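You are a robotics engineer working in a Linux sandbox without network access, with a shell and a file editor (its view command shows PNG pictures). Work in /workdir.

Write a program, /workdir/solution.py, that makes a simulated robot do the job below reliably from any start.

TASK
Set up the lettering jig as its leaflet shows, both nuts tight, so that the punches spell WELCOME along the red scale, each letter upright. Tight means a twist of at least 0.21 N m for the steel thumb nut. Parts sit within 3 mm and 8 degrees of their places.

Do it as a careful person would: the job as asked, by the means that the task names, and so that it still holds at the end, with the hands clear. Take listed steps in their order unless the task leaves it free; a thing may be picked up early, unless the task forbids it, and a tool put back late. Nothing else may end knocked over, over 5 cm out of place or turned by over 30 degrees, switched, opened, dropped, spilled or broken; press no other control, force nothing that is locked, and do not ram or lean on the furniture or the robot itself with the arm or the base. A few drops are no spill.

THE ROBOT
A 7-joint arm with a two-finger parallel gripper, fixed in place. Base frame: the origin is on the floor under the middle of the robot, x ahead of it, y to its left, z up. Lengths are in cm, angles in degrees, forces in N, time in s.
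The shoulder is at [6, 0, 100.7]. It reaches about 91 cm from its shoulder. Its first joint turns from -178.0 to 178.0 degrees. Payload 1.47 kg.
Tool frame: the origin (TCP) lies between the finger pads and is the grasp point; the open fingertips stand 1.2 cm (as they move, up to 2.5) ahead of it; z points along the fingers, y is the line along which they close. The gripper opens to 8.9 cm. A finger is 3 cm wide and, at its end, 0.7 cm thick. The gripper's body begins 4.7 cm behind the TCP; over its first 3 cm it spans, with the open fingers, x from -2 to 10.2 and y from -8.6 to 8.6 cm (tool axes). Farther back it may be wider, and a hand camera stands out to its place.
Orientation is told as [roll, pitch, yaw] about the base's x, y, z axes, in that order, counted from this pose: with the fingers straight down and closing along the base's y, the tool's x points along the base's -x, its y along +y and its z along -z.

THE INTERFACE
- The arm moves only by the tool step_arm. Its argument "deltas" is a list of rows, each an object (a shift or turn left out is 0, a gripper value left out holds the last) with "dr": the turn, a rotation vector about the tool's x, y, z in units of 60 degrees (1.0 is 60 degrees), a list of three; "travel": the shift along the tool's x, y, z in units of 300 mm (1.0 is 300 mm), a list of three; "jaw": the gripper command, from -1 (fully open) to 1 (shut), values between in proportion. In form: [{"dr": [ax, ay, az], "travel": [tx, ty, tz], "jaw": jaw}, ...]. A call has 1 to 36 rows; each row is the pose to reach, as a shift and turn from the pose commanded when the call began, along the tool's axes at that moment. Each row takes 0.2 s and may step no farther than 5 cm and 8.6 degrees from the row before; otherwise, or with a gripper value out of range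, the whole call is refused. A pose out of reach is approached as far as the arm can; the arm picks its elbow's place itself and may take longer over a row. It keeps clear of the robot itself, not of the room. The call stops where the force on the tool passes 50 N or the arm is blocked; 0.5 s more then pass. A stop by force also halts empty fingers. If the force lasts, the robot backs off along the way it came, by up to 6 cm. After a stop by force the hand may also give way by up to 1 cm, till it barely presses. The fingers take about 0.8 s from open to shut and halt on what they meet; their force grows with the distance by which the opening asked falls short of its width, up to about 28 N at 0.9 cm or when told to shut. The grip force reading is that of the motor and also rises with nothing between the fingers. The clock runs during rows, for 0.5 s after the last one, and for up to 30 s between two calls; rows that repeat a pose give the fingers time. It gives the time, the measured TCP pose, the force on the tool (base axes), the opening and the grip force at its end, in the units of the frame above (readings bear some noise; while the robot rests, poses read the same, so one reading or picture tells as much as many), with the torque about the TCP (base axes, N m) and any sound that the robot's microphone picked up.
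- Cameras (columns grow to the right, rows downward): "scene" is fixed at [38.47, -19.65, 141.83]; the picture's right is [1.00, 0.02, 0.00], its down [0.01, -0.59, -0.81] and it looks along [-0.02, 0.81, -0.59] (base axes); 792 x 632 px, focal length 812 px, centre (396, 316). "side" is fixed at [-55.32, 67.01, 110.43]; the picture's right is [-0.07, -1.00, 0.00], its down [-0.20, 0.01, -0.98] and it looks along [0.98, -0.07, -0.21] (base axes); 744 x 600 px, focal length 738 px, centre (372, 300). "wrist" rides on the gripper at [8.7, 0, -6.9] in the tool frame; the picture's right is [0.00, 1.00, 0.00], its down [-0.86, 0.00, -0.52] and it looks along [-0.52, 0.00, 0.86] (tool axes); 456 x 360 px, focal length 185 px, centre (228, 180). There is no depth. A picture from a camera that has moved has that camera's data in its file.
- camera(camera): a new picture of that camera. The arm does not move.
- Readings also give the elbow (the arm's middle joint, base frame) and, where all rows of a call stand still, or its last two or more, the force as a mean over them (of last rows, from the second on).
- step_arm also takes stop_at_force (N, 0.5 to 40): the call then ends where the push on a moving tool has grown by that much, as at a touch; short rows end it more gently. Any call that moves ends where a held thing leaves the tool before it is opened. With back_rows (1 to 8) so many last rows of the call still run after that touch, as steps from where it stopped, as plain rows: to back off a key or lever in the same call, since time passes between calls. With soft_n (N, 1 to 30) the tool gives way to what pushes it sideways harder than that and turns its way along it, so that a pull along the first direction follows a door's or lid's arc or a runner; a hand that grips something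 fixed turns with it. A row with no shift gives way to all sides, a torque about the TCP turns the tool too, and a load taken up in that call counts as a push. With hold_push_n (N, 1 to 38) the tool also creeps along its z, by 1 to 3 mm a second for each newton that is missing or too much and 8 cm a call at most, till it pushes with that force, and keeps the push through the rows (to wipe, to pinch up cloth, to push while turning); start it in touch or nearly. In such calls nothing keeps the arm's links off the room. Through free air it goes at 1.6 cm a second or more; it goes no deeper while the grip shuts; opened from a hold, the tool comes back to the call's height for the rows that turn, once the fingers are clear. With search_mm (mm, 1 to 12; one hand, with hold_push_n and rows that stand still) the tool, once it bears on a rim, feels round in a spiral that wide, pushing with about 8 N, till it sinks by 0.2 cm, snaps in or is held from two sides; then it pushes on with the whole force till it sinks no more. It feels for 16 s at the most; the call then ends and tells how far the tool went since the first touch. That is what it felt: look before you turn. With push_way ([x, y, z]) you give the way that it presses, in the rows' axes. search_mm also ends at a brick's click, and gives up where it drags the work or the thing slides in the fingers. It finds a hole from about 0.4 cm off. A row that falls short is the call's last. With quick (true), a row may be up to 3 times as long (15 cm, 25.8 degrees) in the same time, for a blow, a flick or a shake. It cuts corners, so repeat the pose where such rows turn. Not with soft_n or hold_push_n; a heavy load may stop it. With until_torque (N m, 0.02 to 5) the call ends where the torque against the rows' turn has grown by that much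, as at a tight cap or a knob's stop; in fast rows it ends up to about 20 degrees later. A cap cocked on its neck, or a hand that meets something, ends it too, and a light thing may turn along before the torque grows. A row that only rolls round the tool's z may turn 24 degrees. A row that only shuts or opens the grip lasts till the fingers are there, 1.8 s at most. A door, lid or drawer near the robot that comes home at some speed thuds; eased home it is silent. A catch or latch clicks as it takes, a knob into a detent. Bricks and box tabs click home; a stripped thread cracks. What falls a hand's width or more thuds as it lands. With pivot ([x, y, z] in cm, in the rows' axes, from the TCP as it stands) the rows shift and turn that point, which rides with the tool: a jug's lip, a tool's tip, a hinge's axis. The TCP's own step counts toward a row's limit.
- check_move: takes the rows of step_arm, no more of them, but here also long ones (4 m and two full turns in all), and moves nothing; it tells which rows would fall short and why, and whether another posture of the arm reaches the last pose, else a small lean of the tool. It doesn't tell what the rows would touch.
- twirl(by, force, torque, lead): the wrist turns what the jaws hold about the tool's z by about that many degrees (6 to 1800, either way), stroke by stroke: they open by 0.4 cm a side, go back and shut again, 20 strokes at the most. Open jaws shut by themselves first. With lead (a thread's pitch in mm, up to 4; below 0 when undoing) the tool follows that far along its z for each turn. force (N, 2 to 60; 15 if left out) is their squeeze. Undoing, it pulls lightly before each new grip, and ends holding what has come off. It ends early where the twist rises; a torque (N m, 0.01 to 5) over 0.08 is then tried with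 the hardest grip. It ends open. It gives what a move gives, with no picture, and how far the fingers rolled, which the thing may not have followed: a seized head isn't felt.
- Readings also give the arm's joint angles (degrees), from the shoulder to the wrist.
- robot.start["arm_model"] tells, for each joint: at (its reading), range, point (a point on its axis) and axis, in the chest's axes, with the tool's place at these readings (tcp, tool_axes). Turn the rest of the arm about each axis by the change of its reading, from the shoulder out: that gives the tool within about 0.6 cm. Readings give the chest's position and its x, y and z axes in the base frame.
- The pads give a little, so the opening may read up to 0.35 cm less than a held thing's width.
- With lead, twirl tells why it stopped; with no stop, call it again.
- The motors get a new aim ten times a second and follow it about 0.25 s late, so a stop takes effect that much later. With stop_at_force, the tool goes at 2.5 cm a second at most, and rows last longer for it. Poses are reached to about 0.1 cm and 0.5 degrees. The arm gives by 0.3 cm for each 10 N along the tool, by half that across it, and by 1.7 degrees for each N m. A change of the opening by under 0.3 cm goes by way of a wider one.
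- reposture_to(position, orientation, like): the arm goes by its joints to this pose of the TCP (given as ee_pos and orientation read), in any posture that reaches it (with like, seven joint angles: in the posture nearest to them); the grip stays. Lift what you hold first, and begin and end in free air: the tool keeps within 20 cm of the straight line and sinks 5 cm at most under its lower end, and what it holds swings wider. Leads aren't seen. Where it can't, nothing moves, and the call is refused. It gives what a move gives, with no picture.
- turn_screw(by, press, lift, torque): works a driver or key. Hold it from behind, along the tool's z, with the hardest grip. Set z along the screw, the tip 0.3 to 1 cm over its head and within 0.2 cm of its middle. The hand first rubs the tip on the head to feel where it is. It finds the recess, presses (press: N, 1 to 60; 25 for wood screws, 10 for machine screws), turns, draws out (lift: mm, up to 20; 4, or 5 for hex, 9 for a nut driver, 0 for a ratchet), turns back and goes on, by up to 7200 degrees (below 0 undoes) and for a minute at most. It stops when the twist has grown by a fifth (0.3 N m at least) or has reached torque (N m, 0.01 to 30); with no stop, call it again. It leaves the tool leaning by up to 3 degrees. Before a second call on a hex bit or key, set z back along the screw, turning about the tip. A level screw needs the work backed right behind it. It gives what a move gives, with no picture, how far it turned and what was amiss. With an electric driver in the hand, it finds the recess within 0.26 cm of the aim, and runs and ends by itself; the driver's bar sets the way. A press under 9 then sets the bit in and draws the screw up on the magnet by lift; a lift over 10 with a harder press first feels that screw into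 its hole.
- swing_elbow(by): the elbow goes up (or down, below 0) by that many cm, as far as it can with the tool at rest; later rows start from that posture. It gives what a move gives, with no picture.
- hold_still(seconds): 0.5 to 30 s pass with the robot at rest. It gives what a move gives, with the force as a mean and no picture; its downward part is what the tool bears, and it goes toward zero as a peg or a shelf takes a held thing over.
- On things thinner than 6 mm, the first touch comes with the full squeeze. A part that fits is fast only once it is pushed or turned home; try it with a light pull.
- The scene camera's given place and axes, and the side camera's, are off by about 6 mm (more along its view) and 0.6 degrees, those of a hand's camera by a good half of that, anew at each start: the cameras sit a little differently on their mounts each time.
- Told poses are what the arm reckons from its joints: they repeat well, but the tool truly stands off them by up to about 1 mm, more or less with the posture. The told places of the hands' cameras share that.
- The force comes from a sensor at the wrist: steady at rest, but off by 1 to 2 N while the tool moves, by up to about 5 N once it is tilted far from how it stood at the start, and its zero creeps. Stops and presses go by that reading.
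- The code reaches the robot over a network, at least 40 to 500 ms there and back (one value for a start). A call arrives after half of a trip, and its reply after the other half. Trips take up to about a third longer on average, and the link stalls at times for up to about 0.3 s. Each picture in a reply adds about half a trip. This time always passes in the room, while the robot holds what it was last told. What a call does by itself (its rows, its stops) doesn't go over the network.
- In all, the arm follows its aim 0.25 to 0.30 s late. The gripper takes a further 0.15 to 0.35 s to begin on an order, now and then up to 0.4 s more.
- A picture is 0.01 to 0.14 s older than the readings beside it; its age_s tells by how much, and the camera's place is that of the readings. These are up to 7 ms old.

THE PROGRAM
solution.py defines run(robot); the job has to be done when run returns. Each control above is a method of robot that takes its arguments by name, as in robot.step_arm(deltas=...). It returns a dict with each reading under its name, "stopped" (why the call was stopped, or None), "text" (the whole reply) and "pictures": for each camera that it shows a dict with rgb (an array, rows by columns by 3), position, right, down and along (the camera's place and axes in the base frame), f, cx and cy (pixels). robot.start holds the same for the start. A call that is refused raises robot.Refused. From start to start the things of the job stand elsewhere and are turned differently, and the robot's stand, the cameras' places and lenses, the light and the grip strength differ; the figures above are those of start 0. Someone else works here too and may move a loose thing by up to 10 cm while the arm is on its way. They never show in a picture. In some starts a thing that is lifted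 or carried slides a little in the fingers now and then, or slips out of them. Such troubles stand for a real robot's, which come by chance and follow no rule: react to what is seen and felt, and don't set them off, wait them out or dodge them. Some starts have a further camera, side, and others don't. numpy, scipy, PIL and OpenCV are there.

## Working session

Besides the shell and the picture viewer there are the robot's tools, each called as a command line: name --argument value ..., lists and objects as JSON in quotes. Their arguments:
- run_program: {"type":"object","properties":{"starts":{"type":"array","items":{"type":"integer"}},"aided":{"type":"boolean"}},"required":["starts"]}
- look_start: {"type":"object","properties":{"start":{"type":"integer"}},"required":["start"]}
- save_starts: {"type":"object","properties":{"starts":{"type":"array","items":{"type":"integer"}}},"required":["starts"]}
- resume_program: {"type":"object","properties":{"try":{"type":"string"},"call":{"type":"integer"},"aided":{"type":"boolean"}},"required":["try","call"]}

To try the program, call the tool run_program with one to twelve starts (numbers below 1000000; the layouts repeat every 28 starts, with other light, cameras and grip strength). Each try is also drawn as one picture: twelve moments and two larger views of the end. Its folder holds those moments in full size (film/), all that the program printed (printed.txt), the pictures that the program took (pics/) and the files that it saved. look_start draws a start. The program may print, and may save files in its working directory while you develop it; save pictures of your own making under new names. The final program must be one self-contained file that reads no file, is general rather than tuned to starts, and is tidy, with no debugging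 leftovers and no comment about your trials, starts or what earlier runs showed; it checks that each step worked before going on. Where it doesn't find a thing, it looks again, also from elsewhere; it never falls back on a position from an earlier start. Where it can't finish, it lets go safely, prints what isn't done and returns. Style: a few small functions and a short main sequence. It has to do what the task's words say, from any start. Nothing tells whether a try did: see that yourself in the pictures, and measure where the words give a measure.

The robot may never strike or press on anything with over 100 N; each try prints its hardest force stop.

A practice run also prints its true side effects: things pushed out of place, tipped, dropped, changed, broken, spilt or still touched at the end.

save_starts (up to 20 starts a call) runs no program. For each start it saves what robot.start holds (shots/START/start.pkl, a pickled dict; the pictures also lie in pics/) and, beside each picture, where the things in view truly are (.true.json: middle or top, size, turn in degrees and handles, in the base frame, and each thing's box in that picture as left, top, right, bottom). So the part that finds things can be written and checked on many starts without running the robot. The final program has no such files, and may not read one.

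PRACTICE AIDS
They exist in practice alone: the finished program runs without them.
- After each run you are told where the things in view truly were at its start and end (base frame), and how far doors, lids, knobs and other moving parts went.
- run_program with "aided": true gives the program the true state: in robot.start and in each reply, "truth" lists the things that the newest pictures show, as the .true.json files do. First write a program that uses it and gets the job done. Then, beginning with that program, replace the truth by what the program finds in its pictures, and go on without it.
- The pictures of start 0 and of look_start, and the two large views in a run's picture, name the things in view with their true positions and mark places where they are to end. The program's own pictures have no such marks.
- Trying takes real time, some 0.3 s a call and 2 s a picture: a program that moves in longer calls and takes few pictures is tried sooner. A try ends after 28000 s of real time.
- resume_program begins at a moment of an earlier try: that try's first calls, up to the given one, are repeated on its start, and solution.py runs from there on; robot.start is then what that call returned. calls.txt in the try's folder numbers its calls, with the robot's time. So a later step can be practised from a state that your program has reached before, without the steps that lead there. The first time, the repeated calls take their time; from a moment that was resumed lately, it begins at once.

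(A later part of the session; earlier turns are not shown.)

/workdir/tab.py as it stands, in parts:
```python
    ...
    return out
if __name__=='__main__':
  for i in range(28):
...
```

View /workdir/pics/l1.png

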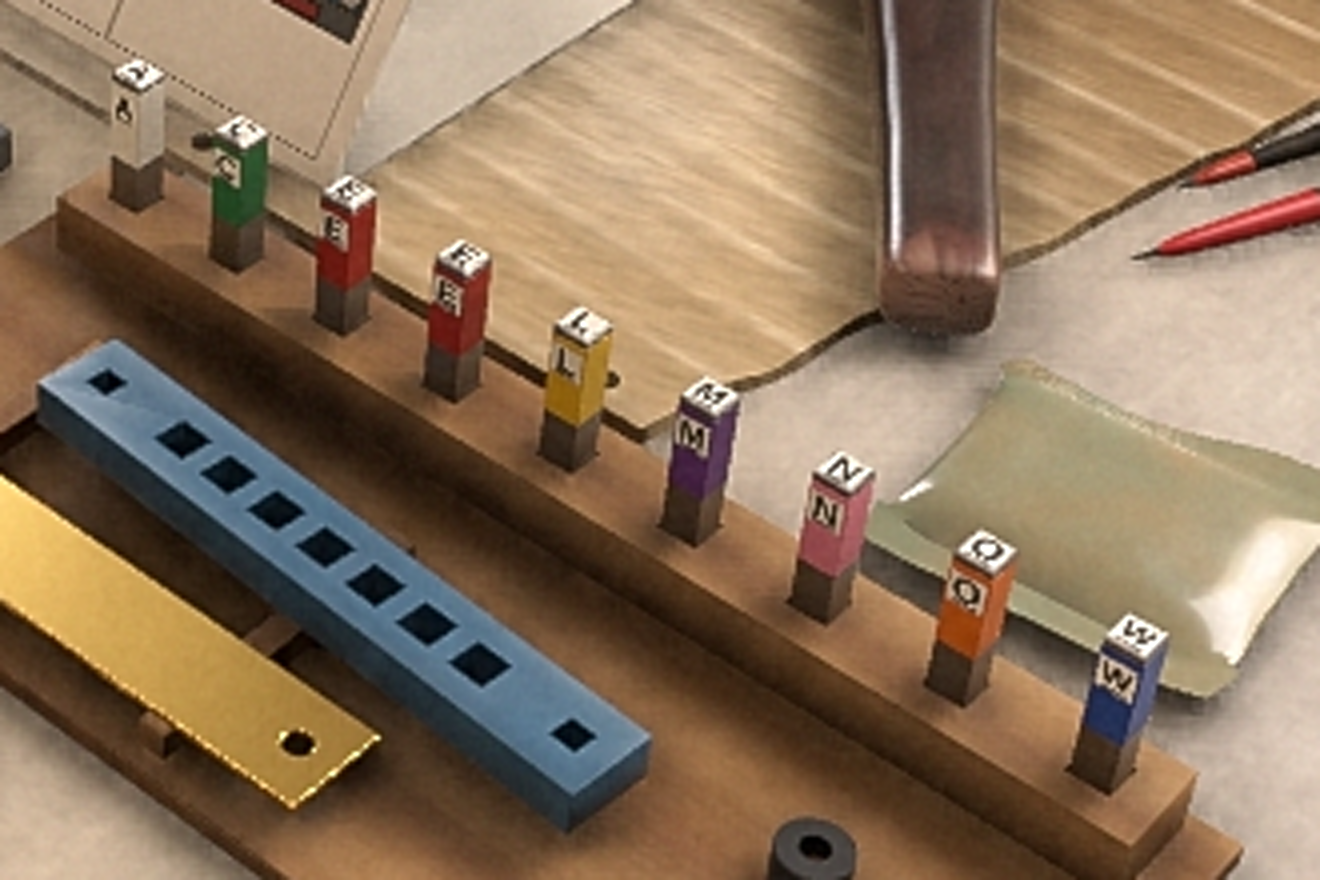

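View /workdir/runs/003_start23/pics/000_side.png

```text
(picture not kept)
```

```bash
cd /workdir; python3 -c "
import pickle
for i in [3,9,17,37,28]:
    s=pickle.load(open(f'shots/{i}/start.pkl','rb')); print(s['ee_pos'],s['joint angles'],s['elbow'],s['arm_model']['range'])
"
cat > base.py <<'E'
import numpy as np, cv2, pickle, time
from scipy.spatial.transform import Rotation as Rot
DOWN=np.diag([-1.,1,-1])
def pose(r): return np.array(r['ee_pos'],float), Rot.from_euler('xyz',r['orientation'],degrees=True).as_matrix()@DOWN
def frame(x,z=(0,0,-1)):
    z=np.array(z,float); z/=np.linalg.norm(z); x=np.array(x,float); x=x-z*(x@z); x/=np.linalg.norm(x)
    return np.column_stack([x,np.cross(z,x),z])
class Arm:
    def __init__(s,robot):
        s.r=robot; s.last=robot.start; s.p,s.R=pose(s.last); s.log=[]
    def take(s,r):
        s.last=r; s.p,s.R=pose(r); return r
    def move(s,p=None,R=None,jaw=None,step=4.5,turn=8,hold=0,**kw):
        p=s.p if p is None else np.array(p,float); R=s.R if R is None else R
        d=s.R.T@(p-s.p); w=Rot.from_matrix(s.R.T@R).as_rotvec(degrees=True)
        n=int(max(1,np.ceil(np.linalg.norm(d)/step),np.ceil(np.linalg.norm(w)/turn)))
        if n+hold>36:
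            s.move(s.p+(p-s.p)/2,s.R@Rot.from_rotvec(w/2,degrees=True).as_matrix(),jaw,step,turn,0,**kw)
            if s.last['stopped']: return s.last
            return s.move(p,R,jaw,step,turn,hold,**kw)
        rows=[dict(travel=list(d*k/n/30),dr=list(w*k/n/60)) for k in list(range(1,n+1))+[n]*hold]
        if jaw is not None: rows[0]['jaw']=jaw
        return s.take(s.r.step_arm(deltas=rows,**kw))
    def snap(s,tag,cam='wrist'):
        r=s.r.camera(camera=cam); s.log.append((tag,r)); return r['pictures'][cam]
    def save(s): pickle.dump(s.log,open('log.pkl','wb'))
E
cat > body.py <<'E'
def run(robot):
    a=Arm(robot)
    T={x['name']:x for x in robot.start['truth']}
    A=np.array(T['jig anvil']['centre']); B=np.array(T['punch board']['centre']); y=np.radians(T['punch board']['yaw'])
    u=np.array([np.cos(y),np.sin(y),0]); v=np.array([-u[1],u[0],0]); z=np.array([0,0,1.])
    A[2]=B[2]=74
    def go(tag,p,x,zz=(0,0,-1),jaw=None):
        R=frame(x,zz)
        t=time.time(); r=a.move(p,R,jaw); 
        print(tag,'err',(a.p-p).round(2),Rot.from_matrix(R.T@a.R).as_rotvec(degrees=True).round(2),r['joint angles'],r['t'],r['stopped'],list(r['pictures']),round(time.time()-t,2))
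        a.snap(tag)
    go('hi',B+z*26-u*10,-u)
    print(a.last['text'])
    go('anvil',A+z*14,-u)
    go('anvil2',A+z*11+u*9,-u)
    go('b1',B+z*14-u*8,-u)
    go('b2',B+z*14+u*12,-u)
    go('b3',B+z*7+u*12-v*6,-u)
    go('b4',B+z*14+u*12-v*6,v)
    go('b5',B+z*14+u*12-v*6,u)
    go('b6',B+z*12+v*7,u)
    go('b7',B+z*8-v*6.6-u*8,u,jaw=0)
    go('anvil3',A+z*11,u,jaw=0.7)
    go('anvil4',A+z*11-u*9,u,jaw=1)
    a.save()
E
cat base.py body.py > solution.py
```

```text
[45.86, -6.36, 98.15] [-97.2, -52.7, 66.0, 124.5, 46.8, 85.6, 131.8] [13.5, 21.19, 120.2] [[-175.0, 175.0], [-116.0, 118.0], [-175.0, 175.0], [-3.0, 181.0], [-175.0, 175.0], [-95.0, 178.0], [-175.0, 175.0]]
[37.74, -28.99, 101.32] [-44.0, -9.1, 1.4, 119.2, 0.3, 69.9, 137.4] [6.5, -0.3, 130.49] [[-175.0, 175.0], [-116.0, 118.0], [-175.0, 175.0], [-3.0, 181.0], [-175.0, 175.0], [-95.0, 178.0], [-175.0, 175.0]]
[46.34, -1.46, 102.17] [82.9, 60.6, -118.7, 118.2, 50.6, 98.1, 134.2] [13.61, 23.49, 117.31] [[-175.0, 175.0], [-116.0, 118.0], [-175.0, 175.0], [-3.0, 181.0], [-175.0, 175.0], [-95.0, 178.0], [-175.0, 175.0]]
[39.12, -2.41, 106.64] [71.7, -54.0, -46.8, 124.4, -36.4, 97.2, -145.4] [2.9, -21.7, 120.8] [[-175.0, 175.0], [-116.0, 118.0], [-175.0, 175.0], [-3.0, 181.0], [-175.0, 175.0], [-95.0, 178.0], [-175.0, 175.0]]
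[44.89, 11.28, 103.11] [96.0, -39.5, -60.9, 119.0, -34.0, 84.1, -134.1] [12.31, -16.09, 124.9] [[-175.0, 175.0], [-116.0, 118.0], [-175.0, 175.0], [-3.0, 181.0], [-175.0, 175.0], [-95.0, 178.0], [-175.0, 175.0]]
```

run_program --starts '[0]' --aided true

```text
start 0: the program ran to its end; ended at 30 s after 24 calls; force stops 0; side effects: none; picture: runs/004_start0/film.png
truly, at the start (base frame, cm): blank door plate middle [37.2, 48.0, 75.9], turned -44.0 degrees; blue guide bar middle [45.0, 47.8, 76.6], turned -49.0 degrees; black spacer middle [48.8, 31.7, 75.1], turned -61.0 degrees; black spacer middle [57.3, 38.0, 75.5], turned 139.0 degrees; green letter punch middle [42.9, 61.4, 78.4], turned -44.0 degrees; red letter punch middle [46.0, 58.4, 78.4], turned -44.0 degrees; red letter punch middle [49.2, 55.3, 78.4], turned -44.0 degrees; yellow letter punch middle [52.4, 52.3, 78.4], turned -44.0 degrees; purple letter punch middle [55.5, 49.2, 78.4], turned -44.0 degrees; orange letter punch middle [61.9, 43.1, 78.4], turned -44.0 degrees; blue letter punch middle [65.0, 40.1, 78.4], turned -44.0 degrees; steel thumb nut middle [51.9, 34.7, 75.4], turned -44.0 degrees; steel thumb nut middle [33.5, 42.8, 74.6], turned 46.0 degrees; white letter punch middle [39.7, 64.5, 78.4], turned -44.0 degrees; jig anvil middle [24.7, 75.0, 77.3], turned -45.0 degrees; punch board middle [47.5, 47.2, 75.5], turned -44.0 degrees
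truly, at the end (base frame, cm): blank door plate middle [37.2, 48.0, 75.9], turned -44.0 degrees; blue guide bar middle [45.0, 47.8, 76.6], turned -49.0 degrees; black spacer middle [48.8, 31.7, 75.1], turned -61.0 degrees; black spacer middle [57.3, 38.0, 75.5], turned 139.0 degrees; green letter punch middle [42.9, 61.4, 78.4], turned -44.0 degrees; red letter punch middle [46.0, 58.4, 78.4], turned -44.0 degrees; red letter punch middle [49.2, 55.3, 78.4], turned -44.0 degrees; yellow letter punch middle [52.4, 52.3, 78.4], turned -44.0 degrees; purple letter punch middle [55.5, 49.2, 78.4], turned -44.0 degrees; orange letter punch middle [61.9, 43.1, 78.4], turned -44.0 degrees; blue letter punch middle [65.0, 40.1, 78.4], turned -44.0 degrees; steel thumb nut middle [51.9, 34.7, 75.4], turned -44.0 degrees; steel thumb nut middle [33.5, 42.8, 74.6], turned 46.0 degrees; jig anvil middle [24.7, 75.0, 77.3], turned -45.0 degrees; white letter punch middle [39.7, 64.5, 78.4], turned -44.0 degrees; jig leaflet middle [38.1, 89.1, 87.9], turned -45.0 degrees
hi err [-0.05 -0.04  0.06] [ 0.  -0.3  0. ] [62.3, 36.4, -7.6, 60.7, 4.3, 83.2, -80.4] 1.9 None [] 1.18
t: 1.9
ee_pos: [40.26, 54.11, 100.06]
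orientation: [0.0, -0.3, -44.0]
ft_force: [-0.3, 0.0, 0.2]
torque: [0.02, -0.03, 0.02]
finger_gap: 8.88
finger_force: 0.0
joint angles: [62.3, 36.4, -7.6, 60.7, 4.3, 83.2, -80.4]
elbow: [16.7, 18.81, 121.21]
joints allow a turn about the tool's z of: [270.0, -100.0]
chest position: [-0.01, -0.03, 100.69]
chest axes: [[1.0, -0.0001, 0.0], [0.0001, 1.0, 0.0], [0.0, 0.0, 1.0]]
anvil err [ 7.44 -9.98  5.77] [-0.1  0.1  0. ] [69.4, 64.6, -6.7, 21.8, 6.1, 93.5, -69.1] 3.7 None [] 1.34
anvil2 err [ 0.56 -2.76  5.78] [-0.2  0.2  0. ] [69.1, 64.0, -1.7, 28.0, 1.6, 87.8, -67.7] 5.3 None [] 1.18
b1 err [-0.06  0.15 -0.07] [-0.2  0.2  0. ] [57.5, 37.5, -2.1, 78.7, 1.6, 63.6, -80.9] 8.0 None [] 1.18
b2 err [ 0.04 -0.05  0.14] [ 0.1 -0.2  0. ] [40.6, 36.8, -3.8, 79.6, 2.3, 63.7, -99.5] 10.2 None [] 1.2
b3 err [-0.08  0.07  0.  ] [-0.1 -0.2 -0.1] [39.8, 30.7, -3.2, 102.1, 2.0, 47.2, -100.3] 11.8 None [] 1.24
b4 err [ 0.15 -0.08 -0.01] [ 0.1 -0.3  0.2] [55.0, 26.7, -21.6, 97.9, 11.3, 57.8, -16.3] 16.0 None [] 2.12
b5 err [ 0.08 -0.05 -0.02] [ 0.1 -0.2  0.3] [67.1, 29.6, -36.3, 98.1, 20.3, 58.9, 68.0] 19.4 None [] 1.79
b6 err [-0.17 -0.01  0.17] [ 0.1 -0.1 -0.5] [60.9, 57.8, -27.0, 50.8, 23.5, 75.6, 83.1] 22.0 None [] 1.83
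b7 err [ 0.01 -0.01 -0.27] [-0.1  0.2  0. ] [84.5, 34.0, -32.0, 101.6, 22.2, 51.0, 86.7] 24.6 None [] 1.84
anvil3 err [ 2.9  -6.36 -0.64] [ 0.1 -0.  -0. ] [77.0, 73.7, -23.9, 22.1, 22.9, 85.9, 112.3] 27.8 None [] 2.57
anvil4 err [  9.35 -12.59  -0.62] [ 0.2 -0.  -0. ] [76.8, 74.3, -23.9, 20.9, 22.9, 86.4, 112.5] 29.6 None [] 1.09
```

```bash
cd /workdir; ls runs/004_start0 runs/004_start0/pics | head -60; cat > mont.py <<'E'
import sys,cv2,glob,numpy as np
def mont(ims,out,cols=3,sc=1.4,labels=None):
    ims=[cv2.resize(i,None,fx=sc,fy=sc,interpolation=cv2.INTER_CUBIC if sc>1 else cv2.INTER_AREA) for i in ims]
    H=max(i.shape[0] for i in ims); W=max(i.shape[1] for i in ims)
    ims=[np.pad(i,((0,H-i.shape[0]),(0,W-i.shape[1]),(0,0))) for i in ims]
    if labels:
        for i,l in zip(ims,labels): cv2.putText(i,str(l),(3,14),0,0.5,(0,255,255),1)
    while len(ims)%cols: ims.append(ims[0]*0)
    cv2.imwrite(out,np.vstack([np.hstack(ims[k:k+cols]) for k in range(0,len(ims),cols)]))
if __name__=='__main__':
    d=glob.glob(f'runs/{sys.argv[1]}*')[0]; cols=int(sys.argv[2]); sc=float(sys.argv[3])
    fs=[glob.glob(f'{d}/pics/{int(k):03d}_*.png')[0] for k in sys.argv[4:]]
    mont([cv2.imread(f) for f in fs],'pics/v.png',cols,sc,sys.argv[4:])
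E
```

```text
runs/004_start0:
calls.txt
film
film.png
log.pkl
pics
printed.txt
solution.py

runs/004_start0/pics:
000_scene.json
000_scene.png
000_side.json
000_side.png
000_wrist.json
000_wrist.png
002_wrist.json
002_wrist.png
004_wrist.json
004_wrist.png
007_wrist.json
007_wrist.png
009_wrist.json
009_wrist.png
011_wrist.json
011_wrist.png
014_wrist.json
014_wrist.png
017_wrist.json
017_wrist.png
019_wrist.json
019_wrist.png
022_wrist.json
022_wrist.png
024_wrist.json
024_wrist.png
027_wrist.json
027_wrist.png
029_wrist.json
029_wrist.png
```

```bash
cd /workdir; python3 mont.py 004 3 1.4 2 9 11 14 19 22 24 27 29
```

```text
(no output)
```

View /workdir/pics/v.png

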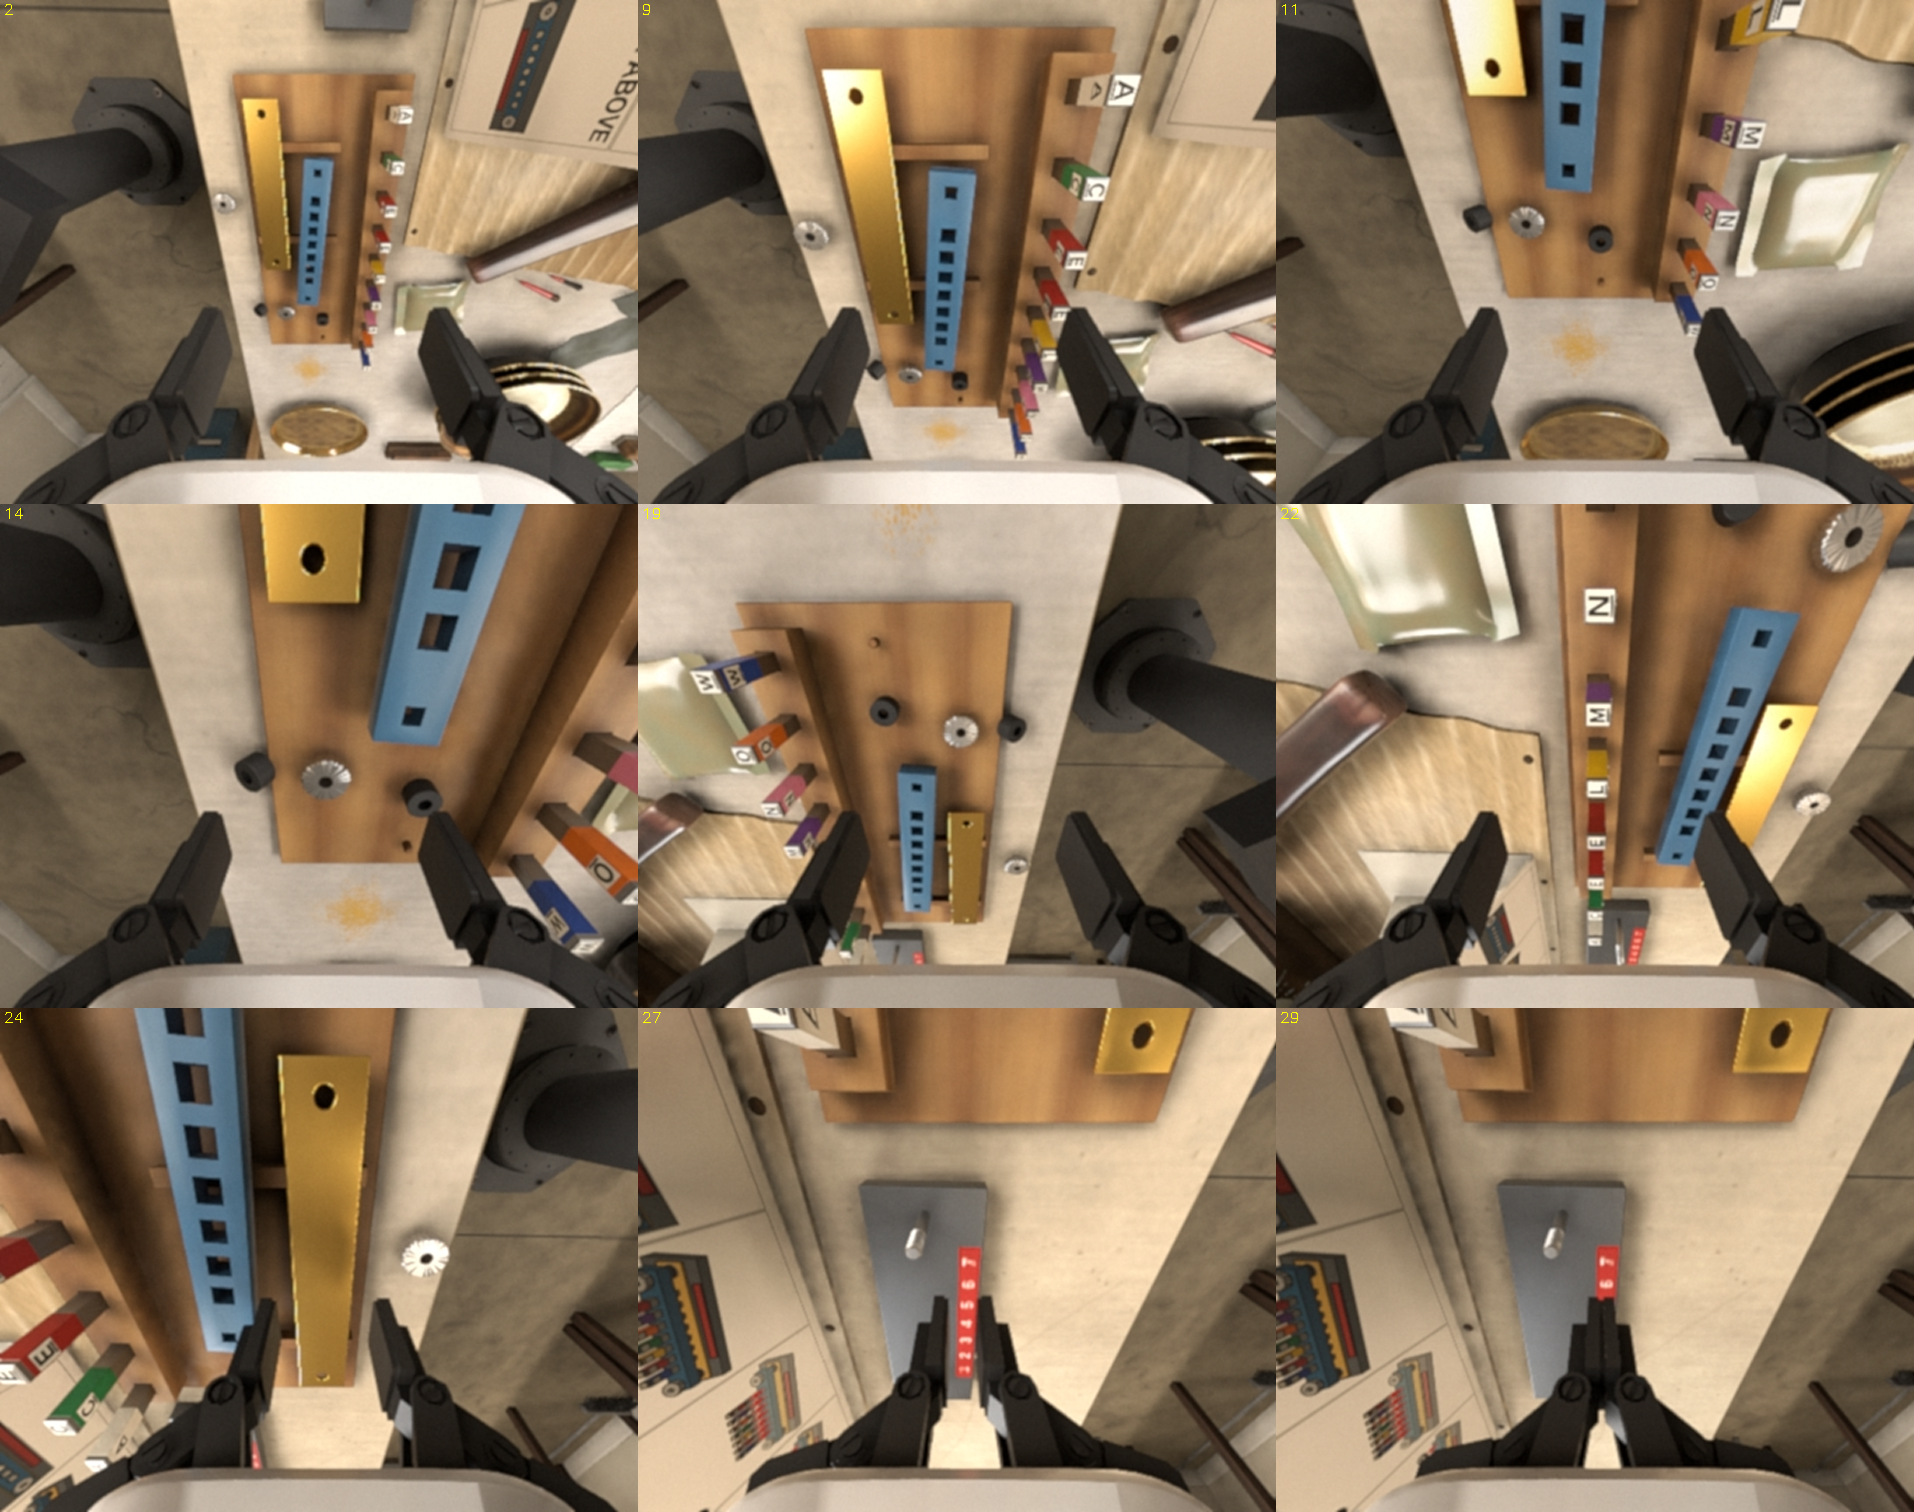

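```bash
cd /workdir; cat > body.py <<'E'
def run(robot):
    a=Arm(robot)
    A=np.array([28.3,57.3,74]); B=np.array([50.2,29,74.]); y=np.radians(-45)
    u=np.array([np.cos(y),np.sin(y),0]); v=np.array([-u[1],u[0],0]); z=np.array([0,0,1.])
    def go(tag,p,x,zz=(0,0,-1),jaw=None,snap=True):
        R=frame(x,zz)
        r=a.move(p,R,jaw,hold=2)
        print(tag,'err',(a.p-p).round(2),Rot.from_matrix(R.T@a.R).as_rotvec(degrees=True).round(2),r['joint angles'],r['t'],r['stopped'],r['finger_gap'])
        if snap: a.snap(tag)
    def touch(tag,d,f=3,step=.2):
        r=a.move(a.p+d,step=step,stop_at_force=f); print(tag,a.p-A,r['ft_force'],r['finger_gap'],r['stopped'],r['t'])
        r=a.take(robot.hold_still(seconds=.5)); print('    ',a.p-A,r['ft_force'])
    go('hi',A+z*24-v*4,u)
    go('a',A+z*12,u); go('a',A+z*11-u*9,u); go('a',A+z*11+u*4,u);go('a',A+z*11-u*12-v*4,u)
    go('a',A+z*14-v*5,v)
    go('a',A+z*12,-u); go('a',A+z*11+u*9,-u); go('a',A+z*11+u*14-v*3,-u)
    go('a',A+z*11-v*10,-u,snap=False)
    for j in [-1,-.5,0,.25,.5,.75,1]:
        go('t',A+z*3.4-v*10,-u,jaw=j,snap=False); a.move(hold=5,jaw=j)
        touch('table',-z*3)
    a.move(a.p+z*8)
    go('t',A+z*11,-u,snap=False);go('t',A+z*6,-u,snap=False)
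    touch('anvil',-z*3)
    a.move(a.p+z*7)
    go('t',A+z*11+u*9,-u,snap=False)
    touch('stud',-z*3); a.move(a.p+z*2)
    go('t',A+z*11+v*5.2,-u,snap=False); go('t',A+z*3.3+v*5.2,-u)
    for f in [3,6,6,6]:
        touch('push',-v*1.0,f,.1)
    a.move(a.p+v*.5);a.move(a.p+z*8)
    go('a',A+z*12,-u)
    a.save()
E
cat base.py body.py > solution.py
```

```text
(no output)
```

run_program --starts '[8]' --aided true

```text
start 8: the program ran to its end; ended at 98 s after 72 calls; force stops 0; side effects: none; picture: runs/005_start8/film.png
truly, at the start (base frame, cm): blank door plate middle [39.9, 30.0, 75.9], turned -45.0 degrees; blue guide bar middle [44.5, 34.7, 76.6], turned -45.0 degrees; black spacer middle [59.7, 12.8, 75.5], turned -179.0 degrees; black spacer middle [44.3, 19.0, 74.7], turned 137.0 degrees; green letter punch middle [45.8, 43.3, 78.4], turned -45.0 degrees; red letter punch middle [48.9, 40.2, 78.4], turned -45.0 degrees; red letter punch middle [52.0, 37.1, 78.4], turned -45.0 degrees; yellow letter punch middle [55.1, 34.0, 78.4], turned -45.0 degrees; purple letter punch middle [58.3, 30.9, 78.4], turned -45.0 degrees; orange letter punch middle [64.5, 24.6, 78.4], turned -45.0 degrees; blue letter punch middle [67.6, 21.5, 78.4], turned -45.0 degrees; steel thumb nut middle [52.1, 41.9, 75.0], turned -48.0 degrees; steel thumb nut middle [51.3, 10.4, 74.6], turned -130.0 degrees; jig anvil middle [28.3, 57.3, 77.3], turned -45.0 degrees; white letter punch middle [42.7, 46.4, 78.4], turned -45.0 degrees; jig leaflet middle [41.7, 71.4, 87.9], turned -45.0 degrees
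truly, at the end (base frame, cm): blank door plate middle [39.9, 30.0, 75.9], turned -45.0 degrees; blue guide bar middle [44.5, 34.7, 76.6], turned -45.0 degrees; black spacer middle [59.7, 12.8, 75.5], turned -179.0 degrees; black spacer middle [44.3, 19.0, 74.7], turned 137.0 degrees; green letter punch middle [45.8, 43.3, 78.4], turned -45.0 degrees; red letter punch middle [48.9, 40.2, 78.4], turned -45.0 degrees; red letter punch middle [52.0, 37.1, 78.4], turned -45.0 degrees; yellow letter punch middle [55.1, 34.0, 78.4], turned -45.0 degrees; purple letter punch middle [58.3, 30.9, 78.4], turned -45.0 degrees; orange letter punch middle [64.5, 24.6, 78.4], turned -45.0 degrees; blue letter punch middle [67.6, 21.5, 78.4], turned -45.0 degrees; steel thumb nut middle [52.1, 41.9, 75.0], turned -48.0 degrees; steel thumb nut middle [51.3, 10.4, 74.6], turned -130.0 degrees; jig anvil middle [28.3, 57.3, 77.3], turned -45.0 degrees; jig leaflet middle [41.7, 71.4, 87.9], turned -45.0 degrees; white letter punch middle [42.7, 46.4, 78.4], turned -45.0 degrees
e now lies on the row's line, as far along as the tool got 57.9
     [-7.11 -7.07  2.53] [-0.4, -0.1, 0.5]
t err [ 0.03 -0.02  0.02] [-0.1 -0.2 -0.2] [9.2, 94.2, 94.7, 109.3, -92.6, 96.0, -17.0] 60.2 None 0.0
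table [-7.07 -7.03  2.44] [-0.1, -0.2, 0.4] 0.0 stopped in row 7: the force on the tool changed by as much as was asked; the commanded pose now lies on the row's line, as far along as the tool got 64.0
     [-7.07 -7.03  2.44] [-0.4, -0.2, 0.0]
t err [ 0.07  0.01 -0.03] [ 0.3 -0.2  0.3] [21.6, 86.5, 99.8, 82.4, -87.7, 100.5, -30.2] 67.8 None 0.0
t err [-0.03 -0.07 -0.02] [ 0.   0.2 -0.4] [20.1, 90.8, 96.6, 85.2, -91.3, 96.4, -30.2] 69.2 None 0.0
anvil [-0.06 -0.03  4.25] [-0.8, -0.5, 0.7] 0.0 stopped in row 11: the force on the tool changed by as much as was asked; the commanded pose now lies on the row's line, as far along as the tool got 72.0
     [-0.04 -0.02  4.25] [-0.5, -0.1, -0.1]
t err [-0.02  0.03  0.07] [-0.2 -0.   0.1] [7.6, 87.4, 100.7, 92.1, -87.1, 100.5, -34.7] 75.6 None 0.0
stud [ 6.34 -6.3   9.14] [-0.4, -0.5, 0.3] 0.0 stopped in row 12: the force on the tool changed by as much as was asked; the commanded pose now lies on the row's line, as far along as the tool got 78.7
     [ 6.34 -6.3   9.15] [-0.2, -0.2, 0.2]
t err [-0.02 -0.03  0.06] [0.1 0.  0. ] [29.9, 84.6, 97.4, 65.7, -88.0, 99.0, -38.9] 82.3 None 0.0
t err [-0.03  0.05  0.16] [ 0.1  0.1 -0. ] [28.4, 90.8, 93.5, 68.4, -91.9, 92.9, -38.2] 83.7 None 0.0
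push [3.6  3.58 3.45] [-1.2, -2.9, 3.6] 0.0 stopped in row 4: the force on the tool changed by as much as was asked; the commanded pose now lies on the row's line, as far along as the tool got 85.3
     [3.61 3.6  3.45] [-1.4, -4.5, 5.3]
push [3.57 3.53 3.46] [-0.3, -0.8, 2.8] 0.0 stopped in row 4: the force on the tool changed by as much as was asked; the commanded pose now lies on the row's line, as far along as the tool got 87.7
     [3.57 3.53 3.45] [-0.1, -3.6, 5.2]
push [3.53 3.49 3.45] [0.2, 0.2, 3.3] 0.0 stopped in row 4: the force on the tool changed by as much as was asked; the commanded pose now lies on the row's line, as far along as the tool got 90.2
     [3.53 3.49 3.44] [0.2, -3.4, 5.2]
push [3.43 3.4  3.46] [0.8, -0.1, 3.4] 0.0 stopped in row 5: the force on the tool changed by as much as was asked; the commanded pose now lies on the row's line, as far along as the tool got 92.9
     [3.43 3.4  3.46] [0.8, 0.1, 4.8]
a err [ 0.   -0.02  0.  ] [0.1 0.  0. ] [21.3, 84.1, 98.7, 82.4, -85.2, 99.4, -30.5] 97.4 None 0.0
```

```bash
cd /workdir; cut -c1-150 runs/005_start8/printed.txt | grep -v '^t err' | head -30; ls runs/005_start8/pics | grep png | tr '\n' ' '; python3 - <<'E'
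import pickle,cv2
from mont import mont
L=pickle.load(open('runs/005_start8/log.pkl','rb'))
print(L[1][1]['truth'][:2])
mont([r['pictures']['wrist']['rgb'][...,::-1] for t,r in L[1:10]],'pics/v.png',3,1.3)
E
```

```text
hi err [-0.62 -2.15  0.12] [ 0.05 -0.2  28.  ] [21.0, 85.0, 118.7, 88.1, -85.3, 118.5, -175.5] 3.7 None 8.87
a err [-3.51 -4.98 11.9 ] [-0.05  0.2  27.9 ] [24.6, 90.7, 124.7, 88.0, -92.1, 124.8, -175.4] 4.8 None 8.87
a err [  2.84 -11.36  12.92] [-0.05  0.2  27.9 ] [24.6, 90.6, 124.7, 88.0, -92.1, 124.8, -175.3] 6.0 None 8.87
a err [-6.35 -2.17 12.91] [-0.05  0.2  27.9 ] [24.6, 90.6, 124.7, 88.0, -92.1, 124.8, -175.3] 7.0 None 8.87
a err [  7.79 -10.67  12.68] [-0.05  0.2  27.9 ] [24.4, 90.8, 124.5, 88.3, -92.1, 124.6, -175.3] 8.0 None 8.87
a err [ 0.01 -1.46  9.69] [ -0.21   0.12 117.9 ] [24.4, 90.8, 124.5, 88.3, -92.1, 124.6, -175.3] 8.9 None 8.87
a err [-0.02  0.02  0.04] [ 0.3  0.2 -0.2] [27.1, 101.1, 118.7, 82.5, -106.0, 116.3, -32.2] 14.1 None 8.87
a err [-0.11 -0.01  0.01] [0.  0.  0.1] [11.3, 99.7, 112.5, 92.2, -99.5, 112.5, -35.3] 15.9 None 8.87
a err [ 0.02  0.03 -0.03] [-0.1 -0.   0.2] [-0.2, 99.4, 110.1, 102.7, -95.3, 111.5, -35.1] 17.5 None 8.87
a err [-0.02 -0.07 -0.01] [-0.1 -0.1 -0.2] [13.3, 99.0, 109.2, 107.3, -93.4, 111.0, -16.8] 19.5 None 8.87
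table [-7.13 -7.04  1.24] [-0.3, 0.4, 0.5] 8.87 stopped in row 13: the force on the tool changed by as much as was asked; the commanded pose now lies 
     [-7.14 -7.04  1.24] [0.1, 0.0, 0.3]
table [-6.98 -7.07  1.98] [-0.6, -0.6, 0.5] 6.66 stopped in row 10: the force on the tool changed by as much as was asked; the commanded pose now lies
     [-6.98 -7.07  1.98] [-0.7, -0.4, 0.2]
table [-7.08 -7.06  2.4 ] [-0.5, -0.3, 0.6] 4.39 stopped in row 8: the force on the tool changed by as much as was asked; the commanded pose now lies 
     [-7.07 -7.06  2.4 ] [-0.2, -0.3, 0.5]
table [-7.16 -7.05  2.5 ] [-0.1, -0.3, 0.7] 3.26 stopped in row 7: the force on the tool changed by as much as was asked; the commanded pose now lies 
     [-7.16 -7.04  2.5 ] [0.0, -0.1, 0.4]
table [-7.   -7.17  2.52] [-0.1, -0.6, 0.9] 2.21 stopped in row 7: the force on the tool changed by as much as was asked; the commanded pose now lies 
     [-7.   -7.16  2.52] [-0.3, -0.1, 0.4]
table [-7.12 -7.07  2.53] [-0.3, -0.4, 0.5] 1.09 stopped in row 7: the force on the tool changed by as much as was asked; the commanded pose now lies 
     [-7.11 -7.07  2.53] [-0.4, -0.1, 0.5]
table [-7.07 -7.03  2.44] [-0.1, -0.2, 0.4] 0.0 stopped in row 7: the force on the tool changed by as much as was asked; the commanded pose now lies o
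     [-7.07 -7.03  2.44] [-0.4, -0.2, 0.0]
anvil [-0.06 -0.03  4.25] [-0.8, -0.5, 0.7] 0.0 stopped in row 11: the force on the tool changed by as much as was asked; the commanded pose now lies 
     [-0.04 -0.02  4.25] [-0.5, -0.1, -0.1]
stud [ 6.34 -6.3   9.14] [-0.4, -0.5, 0.3] 0.0 stopped in row 12: the force on the tool changed by as much as was asked; the commanded pose now lies o
     [ 6.34 -6.3   9.15] [-0.2, -0.2, 0.2]
push [3.6  3.58 3.45] [-1.2, -2.9, 3.6] 0.0 stopped in row 4: the force on the tool changed by as much as was asked; the commanded pose now lies on th
     [3.61 3.6  3.45] [-1.4, -4.5, 5.3]
000_scene.png 000_side.png 000_wrist.png 002_wrist.png 004_wrist.png 007_wrist.png 009_wrist.png 011_wrist.png 013_wrist.png 016_wrist.png 018_wrist.png 020_wrist.png 073_wrist.png 088_wrist.png [{'name': 'blank door plate', 'centre': [39.9, 30.0, 75.9], 'size': [21.6, 3.6, 0.3], 'yaw': -45.0, 'tilt': 0, 'foot_top_z': [75.8, 76.1]}, {'name': 'blue guide bar', 'centre': [44.5, 34.7, 76.6], 'size': [21.6, 3.2, 1.6], 'yaw': -45.0, 'tilt': 0, 'foot_top_z': [75.8, 77.4]}]
```

View /workdir/pics/v.png

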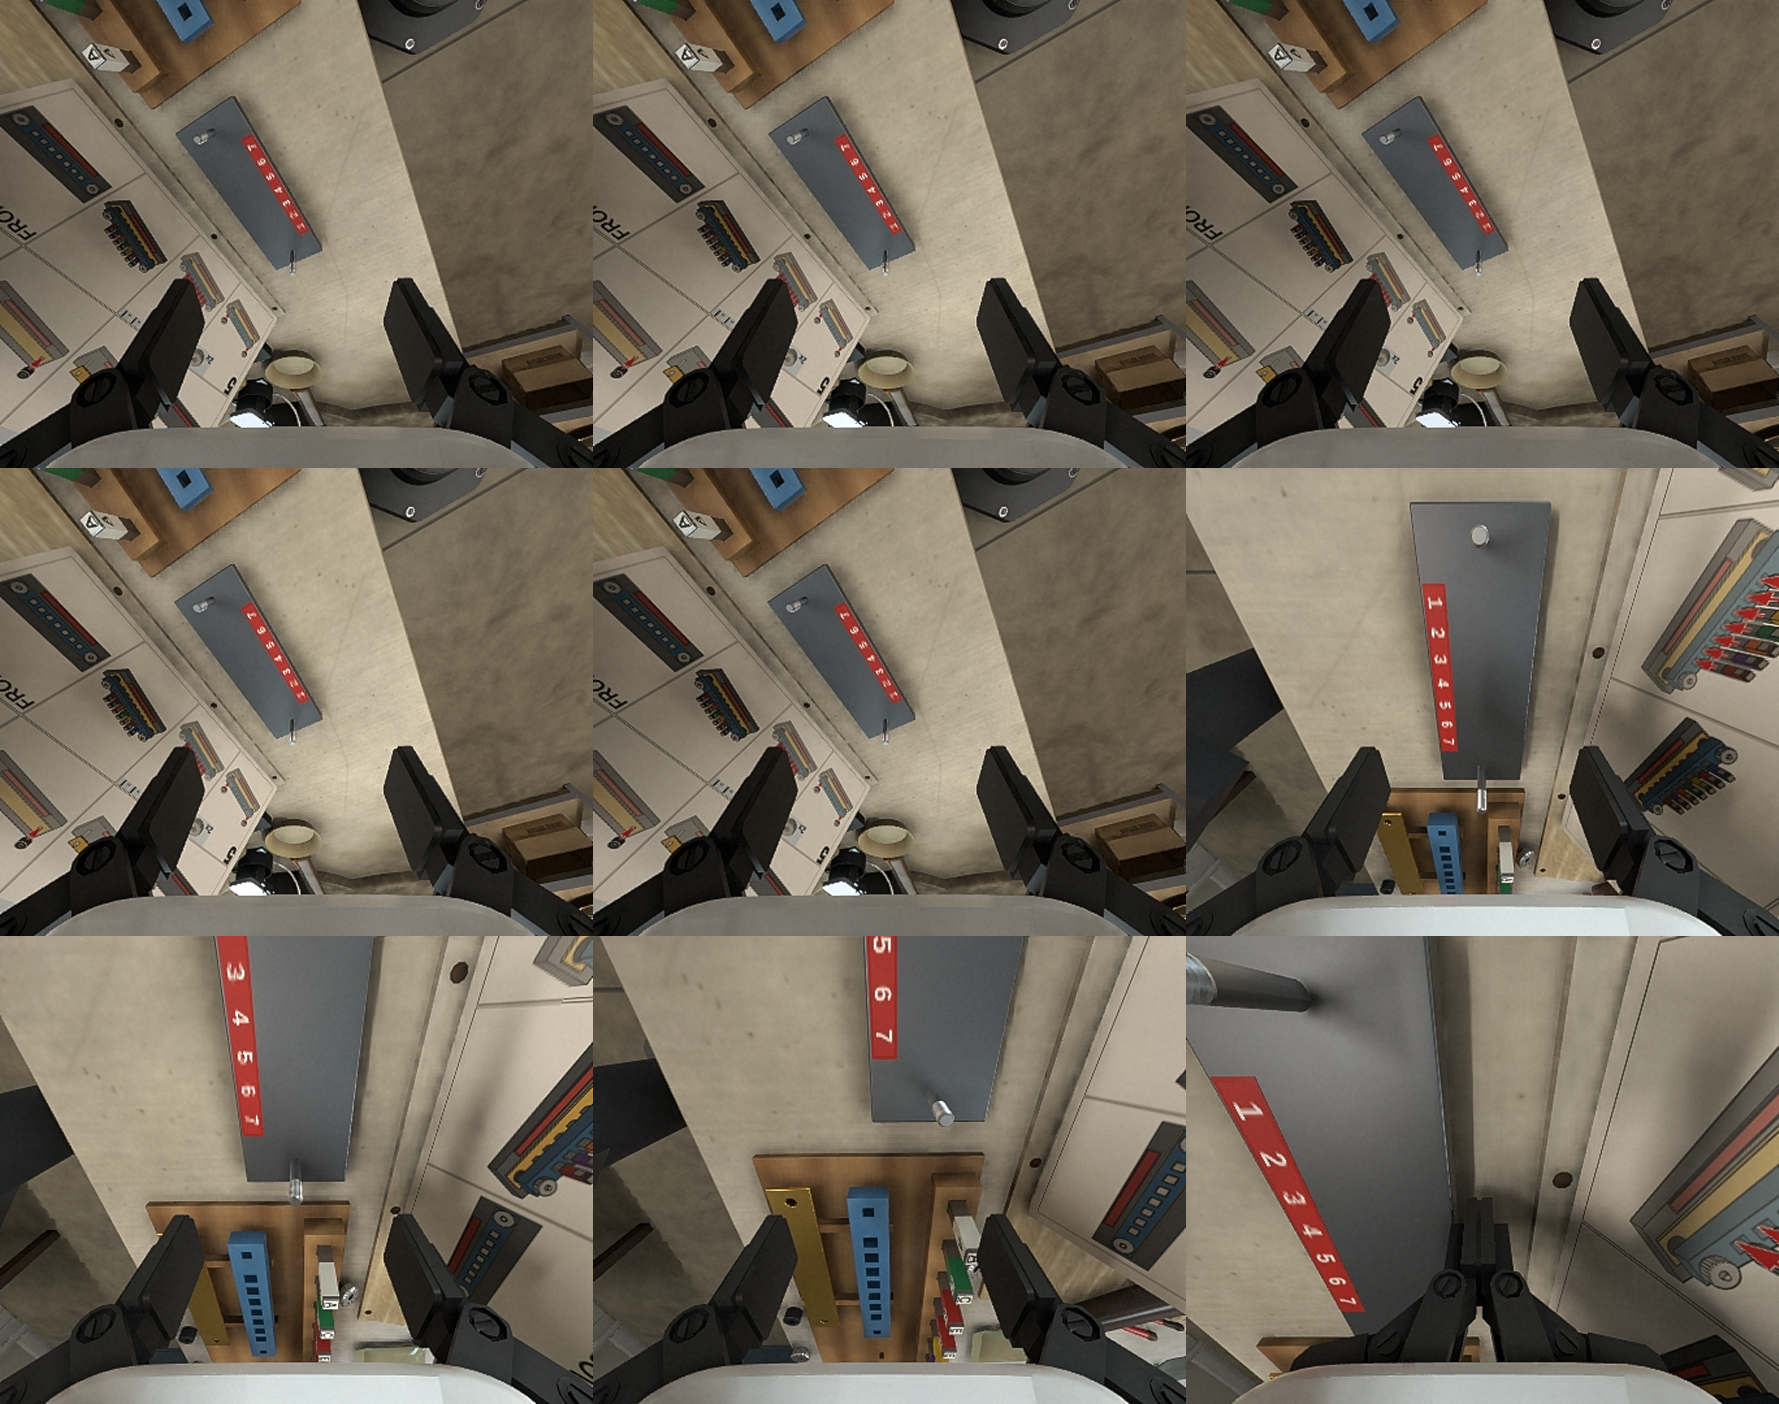

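```bash
cd /workdir; cat >> base.py <<'E'
def up_posture(a,p,R):
    b=np.degrees(np.arctan2(p[1],p[0]-6)); x=np.degrees(np.arctan2(R[1,0],R[0,0]))
    like=[b,25,0,85,0,70,(b-x+180)%360-180]
    ori=Rot.from_matrix(R@DOWN).as_euler('xyz',degrees=True)
    return a.take(a.r.reposture_to(position=[float(k) for k in p],orientation=[float(k) for k in ori],like=[float(k) for k in like]))
E
cat > body.py <<'E'
def run(robot):
    a=Arm(robot)
    A=np.array([28.3,57.3,74]); B=np.array([50.2,29,74.]); y=np.radians(-45)
    u=np.array([np.cos(y),np.sin(y),0]); v=np.array([-u[1],u[0],0]); z=np.array([0,0,1.])
    def go(tag,p,x,zz=(0,0,-1),jaw=None,snap=True):
        R=frame(x,zz)
        r=a.move(p,R,jaw,hold=2)
        print(tag,'err',(a.p-p).round(2),r['joint angles'],r['t'],r['stopped'])
        if snap: a.snap(tag)
    def touch(tag,d,f=3,step=.2):
        r=a.move(a.p+d,step=step,stop_at_force=f); print(tag,((a.p-A)@np.array([u,v,z]).T).round(2),r['ft_force'],bool(r['stopped']),r['t'])
    r=up_posture(a,A+z*30-v*8,frame(-u)); print(r['text'])
    go('a',A+z*12,-u); go('a',A+z*11+u*9,-u)
    go('a',A+z*14-v*5,v)
    go('a',A+z*12,u); go('a',A+z*11-u*9,u); go('a',A+z*11+u*4,u);go('a',A+z*11-u*12-v*4,u)
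    go('t',A+z*11-v*6,u,jaw=1,snap=False); go('t',A+z*3.0-v*6,u,snap=False)
    for f in [3,5,5,5,5]:
        touch('push',v*1.5,f,.1)
    a.move(a.p-v*.5);a.move(a.p+z*8)
    go('a',A+z*12,u,jaw=-1)
    print(robot.check_move(deltas=[dict(travel=[-1,0,0])]))
    a.save()
E
cat base.py body.py > solution.py
```

```text
(no output)
```

run_program --starts '[8]' --aided true

```text
start 8: the program ran to its end; ended at 33 s after 27 calls; force stops 0; side effects: none; picture: runs/006_start8/film.png
truly, at the start (base frame, cm): blank door plate middle [39.9, 30.0, 75.9], turned -45.0 degrees; blue guide bar middle [44.5, 34.7, 76.6], turned -45.0 degrees; black spacer middle [59.7, 12.8, 75.5], turned -179.0 degrees; black spacer middle [44.3, 19.0, 74.7], turned 137.0 degrees; green letter punch middle [45.8, 43.3, 78.4], turned -45.0 degrees; red letter punch middle [48.9, 40.2, 78.4], turned -45.0 degrees; red letter punch middle [52.0, 37.1, 78.4], turned -45.0 degrees; yellow letter punch middle [55.1, 34.0, 78.4], turned -45.0 degrees; purple letter punch middle [58.3, 30.9, 78.4], turned -45.0 degrees; orange letter punch middle [64.5, 24.6, 78.4], turned -45.0 degrees; blue letter punch middle [67.6, 21.5, 78.4], turned -45.0 degrees; steel thumb nut middle [52.1, 41.9, 75.0], turned -48.0 degrees; steel thumb nut middle [51.3, 10.4, 74.6], turned -130.0 degrees; jig anvil middle [28.3, 57.3, 77.3], turned -45.0 degrees; white letter punch middle [42.7, 46.4, 78.4], turned -45.0 degrees; jig leaflet middle [41.7, 71.4, 87.9], turned -45.0 degrees
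truly, at the end (base frame, cm): blank door plate middle [39.9, 30.0, 75.9], turned -45.0 degrees; blue guide bar middle [44.5, 34.7, 76.6], turned -45.0 degrees; black spacer middle [59.7, 12.8, 75.5], turned -179.0 degrees; black spacer middle [44.3, 19.0, 74.7], turned 137.0 degrees; green letter punch middle [45.8, 43.3, 78.4], turned -45.0 degrees; red letter punch middle [48.9, 40.2, 78.4], turned -45.0 degrees; red letter punch middle [52.0, 37.1, 78.4], turned -45.0 degrees; yellow letter punch middle [55.1, 34.0, 78.4], turned -45.0 degrees; purple letter punch middle [58.3, 30.9, 78.4], turned -45.0 degrees; orange letter punch middle [64.5, 24.6, 78.4], turned -45.0 degrees; blue letter punch middle [67.6, 21.5, 78.4], turned -45.0 degrees; steel thumb nut middle [52.1, 41.9, 75.0], turned -48.0 degrees; steel thumb nut middle [51.3, 10.4, 74.6], turned -130.0 degrees; jig anvil middle [28.3, 57.3, 77.3], turned -45.0 degrees; jig leaflet middle [41.7, 71.4, 87.9], turned -45.0 degrees; white letter punch middle [42.7, 46.4, 78.4], turned -45.0 degrees
0, 0.0, 0.0] degrees about the base axes)', 'would fall short': 'row 1 (row 1: the arm is stretched; short by 10.1 cm and 0.0 degrees; no clear posture reaches the last pose from here; it does with the tool turned by [30.0, 0.0, 0.0] degrees about the base axes)', 'truth': [{'name': 'blank door plate', 'centre': [39.9, 30.0, 75.9], 'size': [21.6, 3.6, 0.3], 'yaw': -45.0, 'tilt': 0, 'foot_top_z': [75.8, 76.1]}, {'name': 'blue guide bar', 'centre': [44.5, 34.7, 76.6], 'size': [21.6, 3.2, 1.6], 'yaw': -45.0, 'tilt': 0, 'foot_top_z': [75.8, 77.4]}, {'name': 'black spacer', 'centre': [59.7, 12.8, 75.5], 'size': [2.2, 2.2, 1.4], 'yaw': -179.0, 'tilt': 0, 'foot_top_z': [74.8, 76.2]}, {'name': 'black spacer', 'centre':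 [44.3, 19.0, 74.7], 'size': [2.2, 2.2, 1.4], 'yaw': 137.0, 'tilt': 0, 'foot_top_z': [74.0, 75.4]}, {'name': 'green letter punch', 'centre': [45.8, 43.3, 78.4], 'size': [1.2, 1.2, 7.2], 'yaw': -45.0, 'tilt': 0, 'foot_top_z': [74.8, 82.0]}, {'name': 'red letter punch', 'centre': [48.9, 40.2, 78.4], 'size': [1.2, 1.2, 7.2], 'yaw': -45.0, 'tilt': 0, 'foot_top_z': [74.8, 82.0]}, {'name': 'red letter punch', 'centre': [52.0, 37.1, 78.4], 'size': [1.2, 1.2, 7.2], 'yaw': -45.0, 'tilt': 0, 'foot_top_z': [74.8, 82.0]}, {'name': 'yellow letter punch', 'centre': [55.1, 34.0, 78.4], 'size': [1.2, 1.2, 7.2], 'yaw': -45.0, 'tilt': 0, 'foot_top_z': [74.8, 82.0]}, {'name': 'purple letter punch', 'centre': [58.3, 30.9, 78.4], 'size': [1.2, 1.2, 7.2], 'yaw': -45.0, 'tilt': 0, 'foot_top_z': [74.8, 82.0]}, {'name': 'orange letter punch', 'centre': [64.5, 24.6, 78.4], 'size': [1.2, 1.2, 7.2], 'yaw': -45.0, 'tilt': 0, 'foot_top_z': [74.8, 82.0]}, {'name': 'blue letter punch', 'centre': [67.6, 21.5, 78.4], 'size': [1.2, 1.2, 7.2], 'yaw': -45.0, 'tilt': 0, 'foot_top_z': [74.8, 82.0]}, {'name': 'steel thumb nut', 'centre': [52.1, 41.9, 75.0], 'size': [2.9, 2.9, 1.3], 'yaw': -48.0, 'tilt': 32, 'foot_top_z': [73.5, 76.5]}, {'name': 'steel thumb nut', 'centre': [51.3, 10.4, 74.6], 'size': [2.9, 2.9, 1.3], 'yaw': -130.0, 'tilt': 0, 'foot_top_z': [74.0, 75.3]}, {'name': 'jig anvil', 'centre': [28.3, 57.3, 77.3], 'size': [22.6, 8.0, 6.7], 'yaw': -45.0, 'tilt': 0, 'foot_top_z': [74.0, 80.7]}, {'name': 'jig leaflet', 'centre': [41.7, 71.4, 87.9], 'size': [42.0, 19.3, 26.5], 'yaw': -45.0, 'tilt': 0, 'foot_top_z': [74.6, 101.1]}, {'name': 'white letter punch', 'centre': [42.7, 46.4, 78.4], 'size': [1.2, 1.2, 7.2], 'yaw': -45.0, 'tilt': 0, 'foot_top_z': [74.8, 82.0]}], 'pictures': {}}
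```

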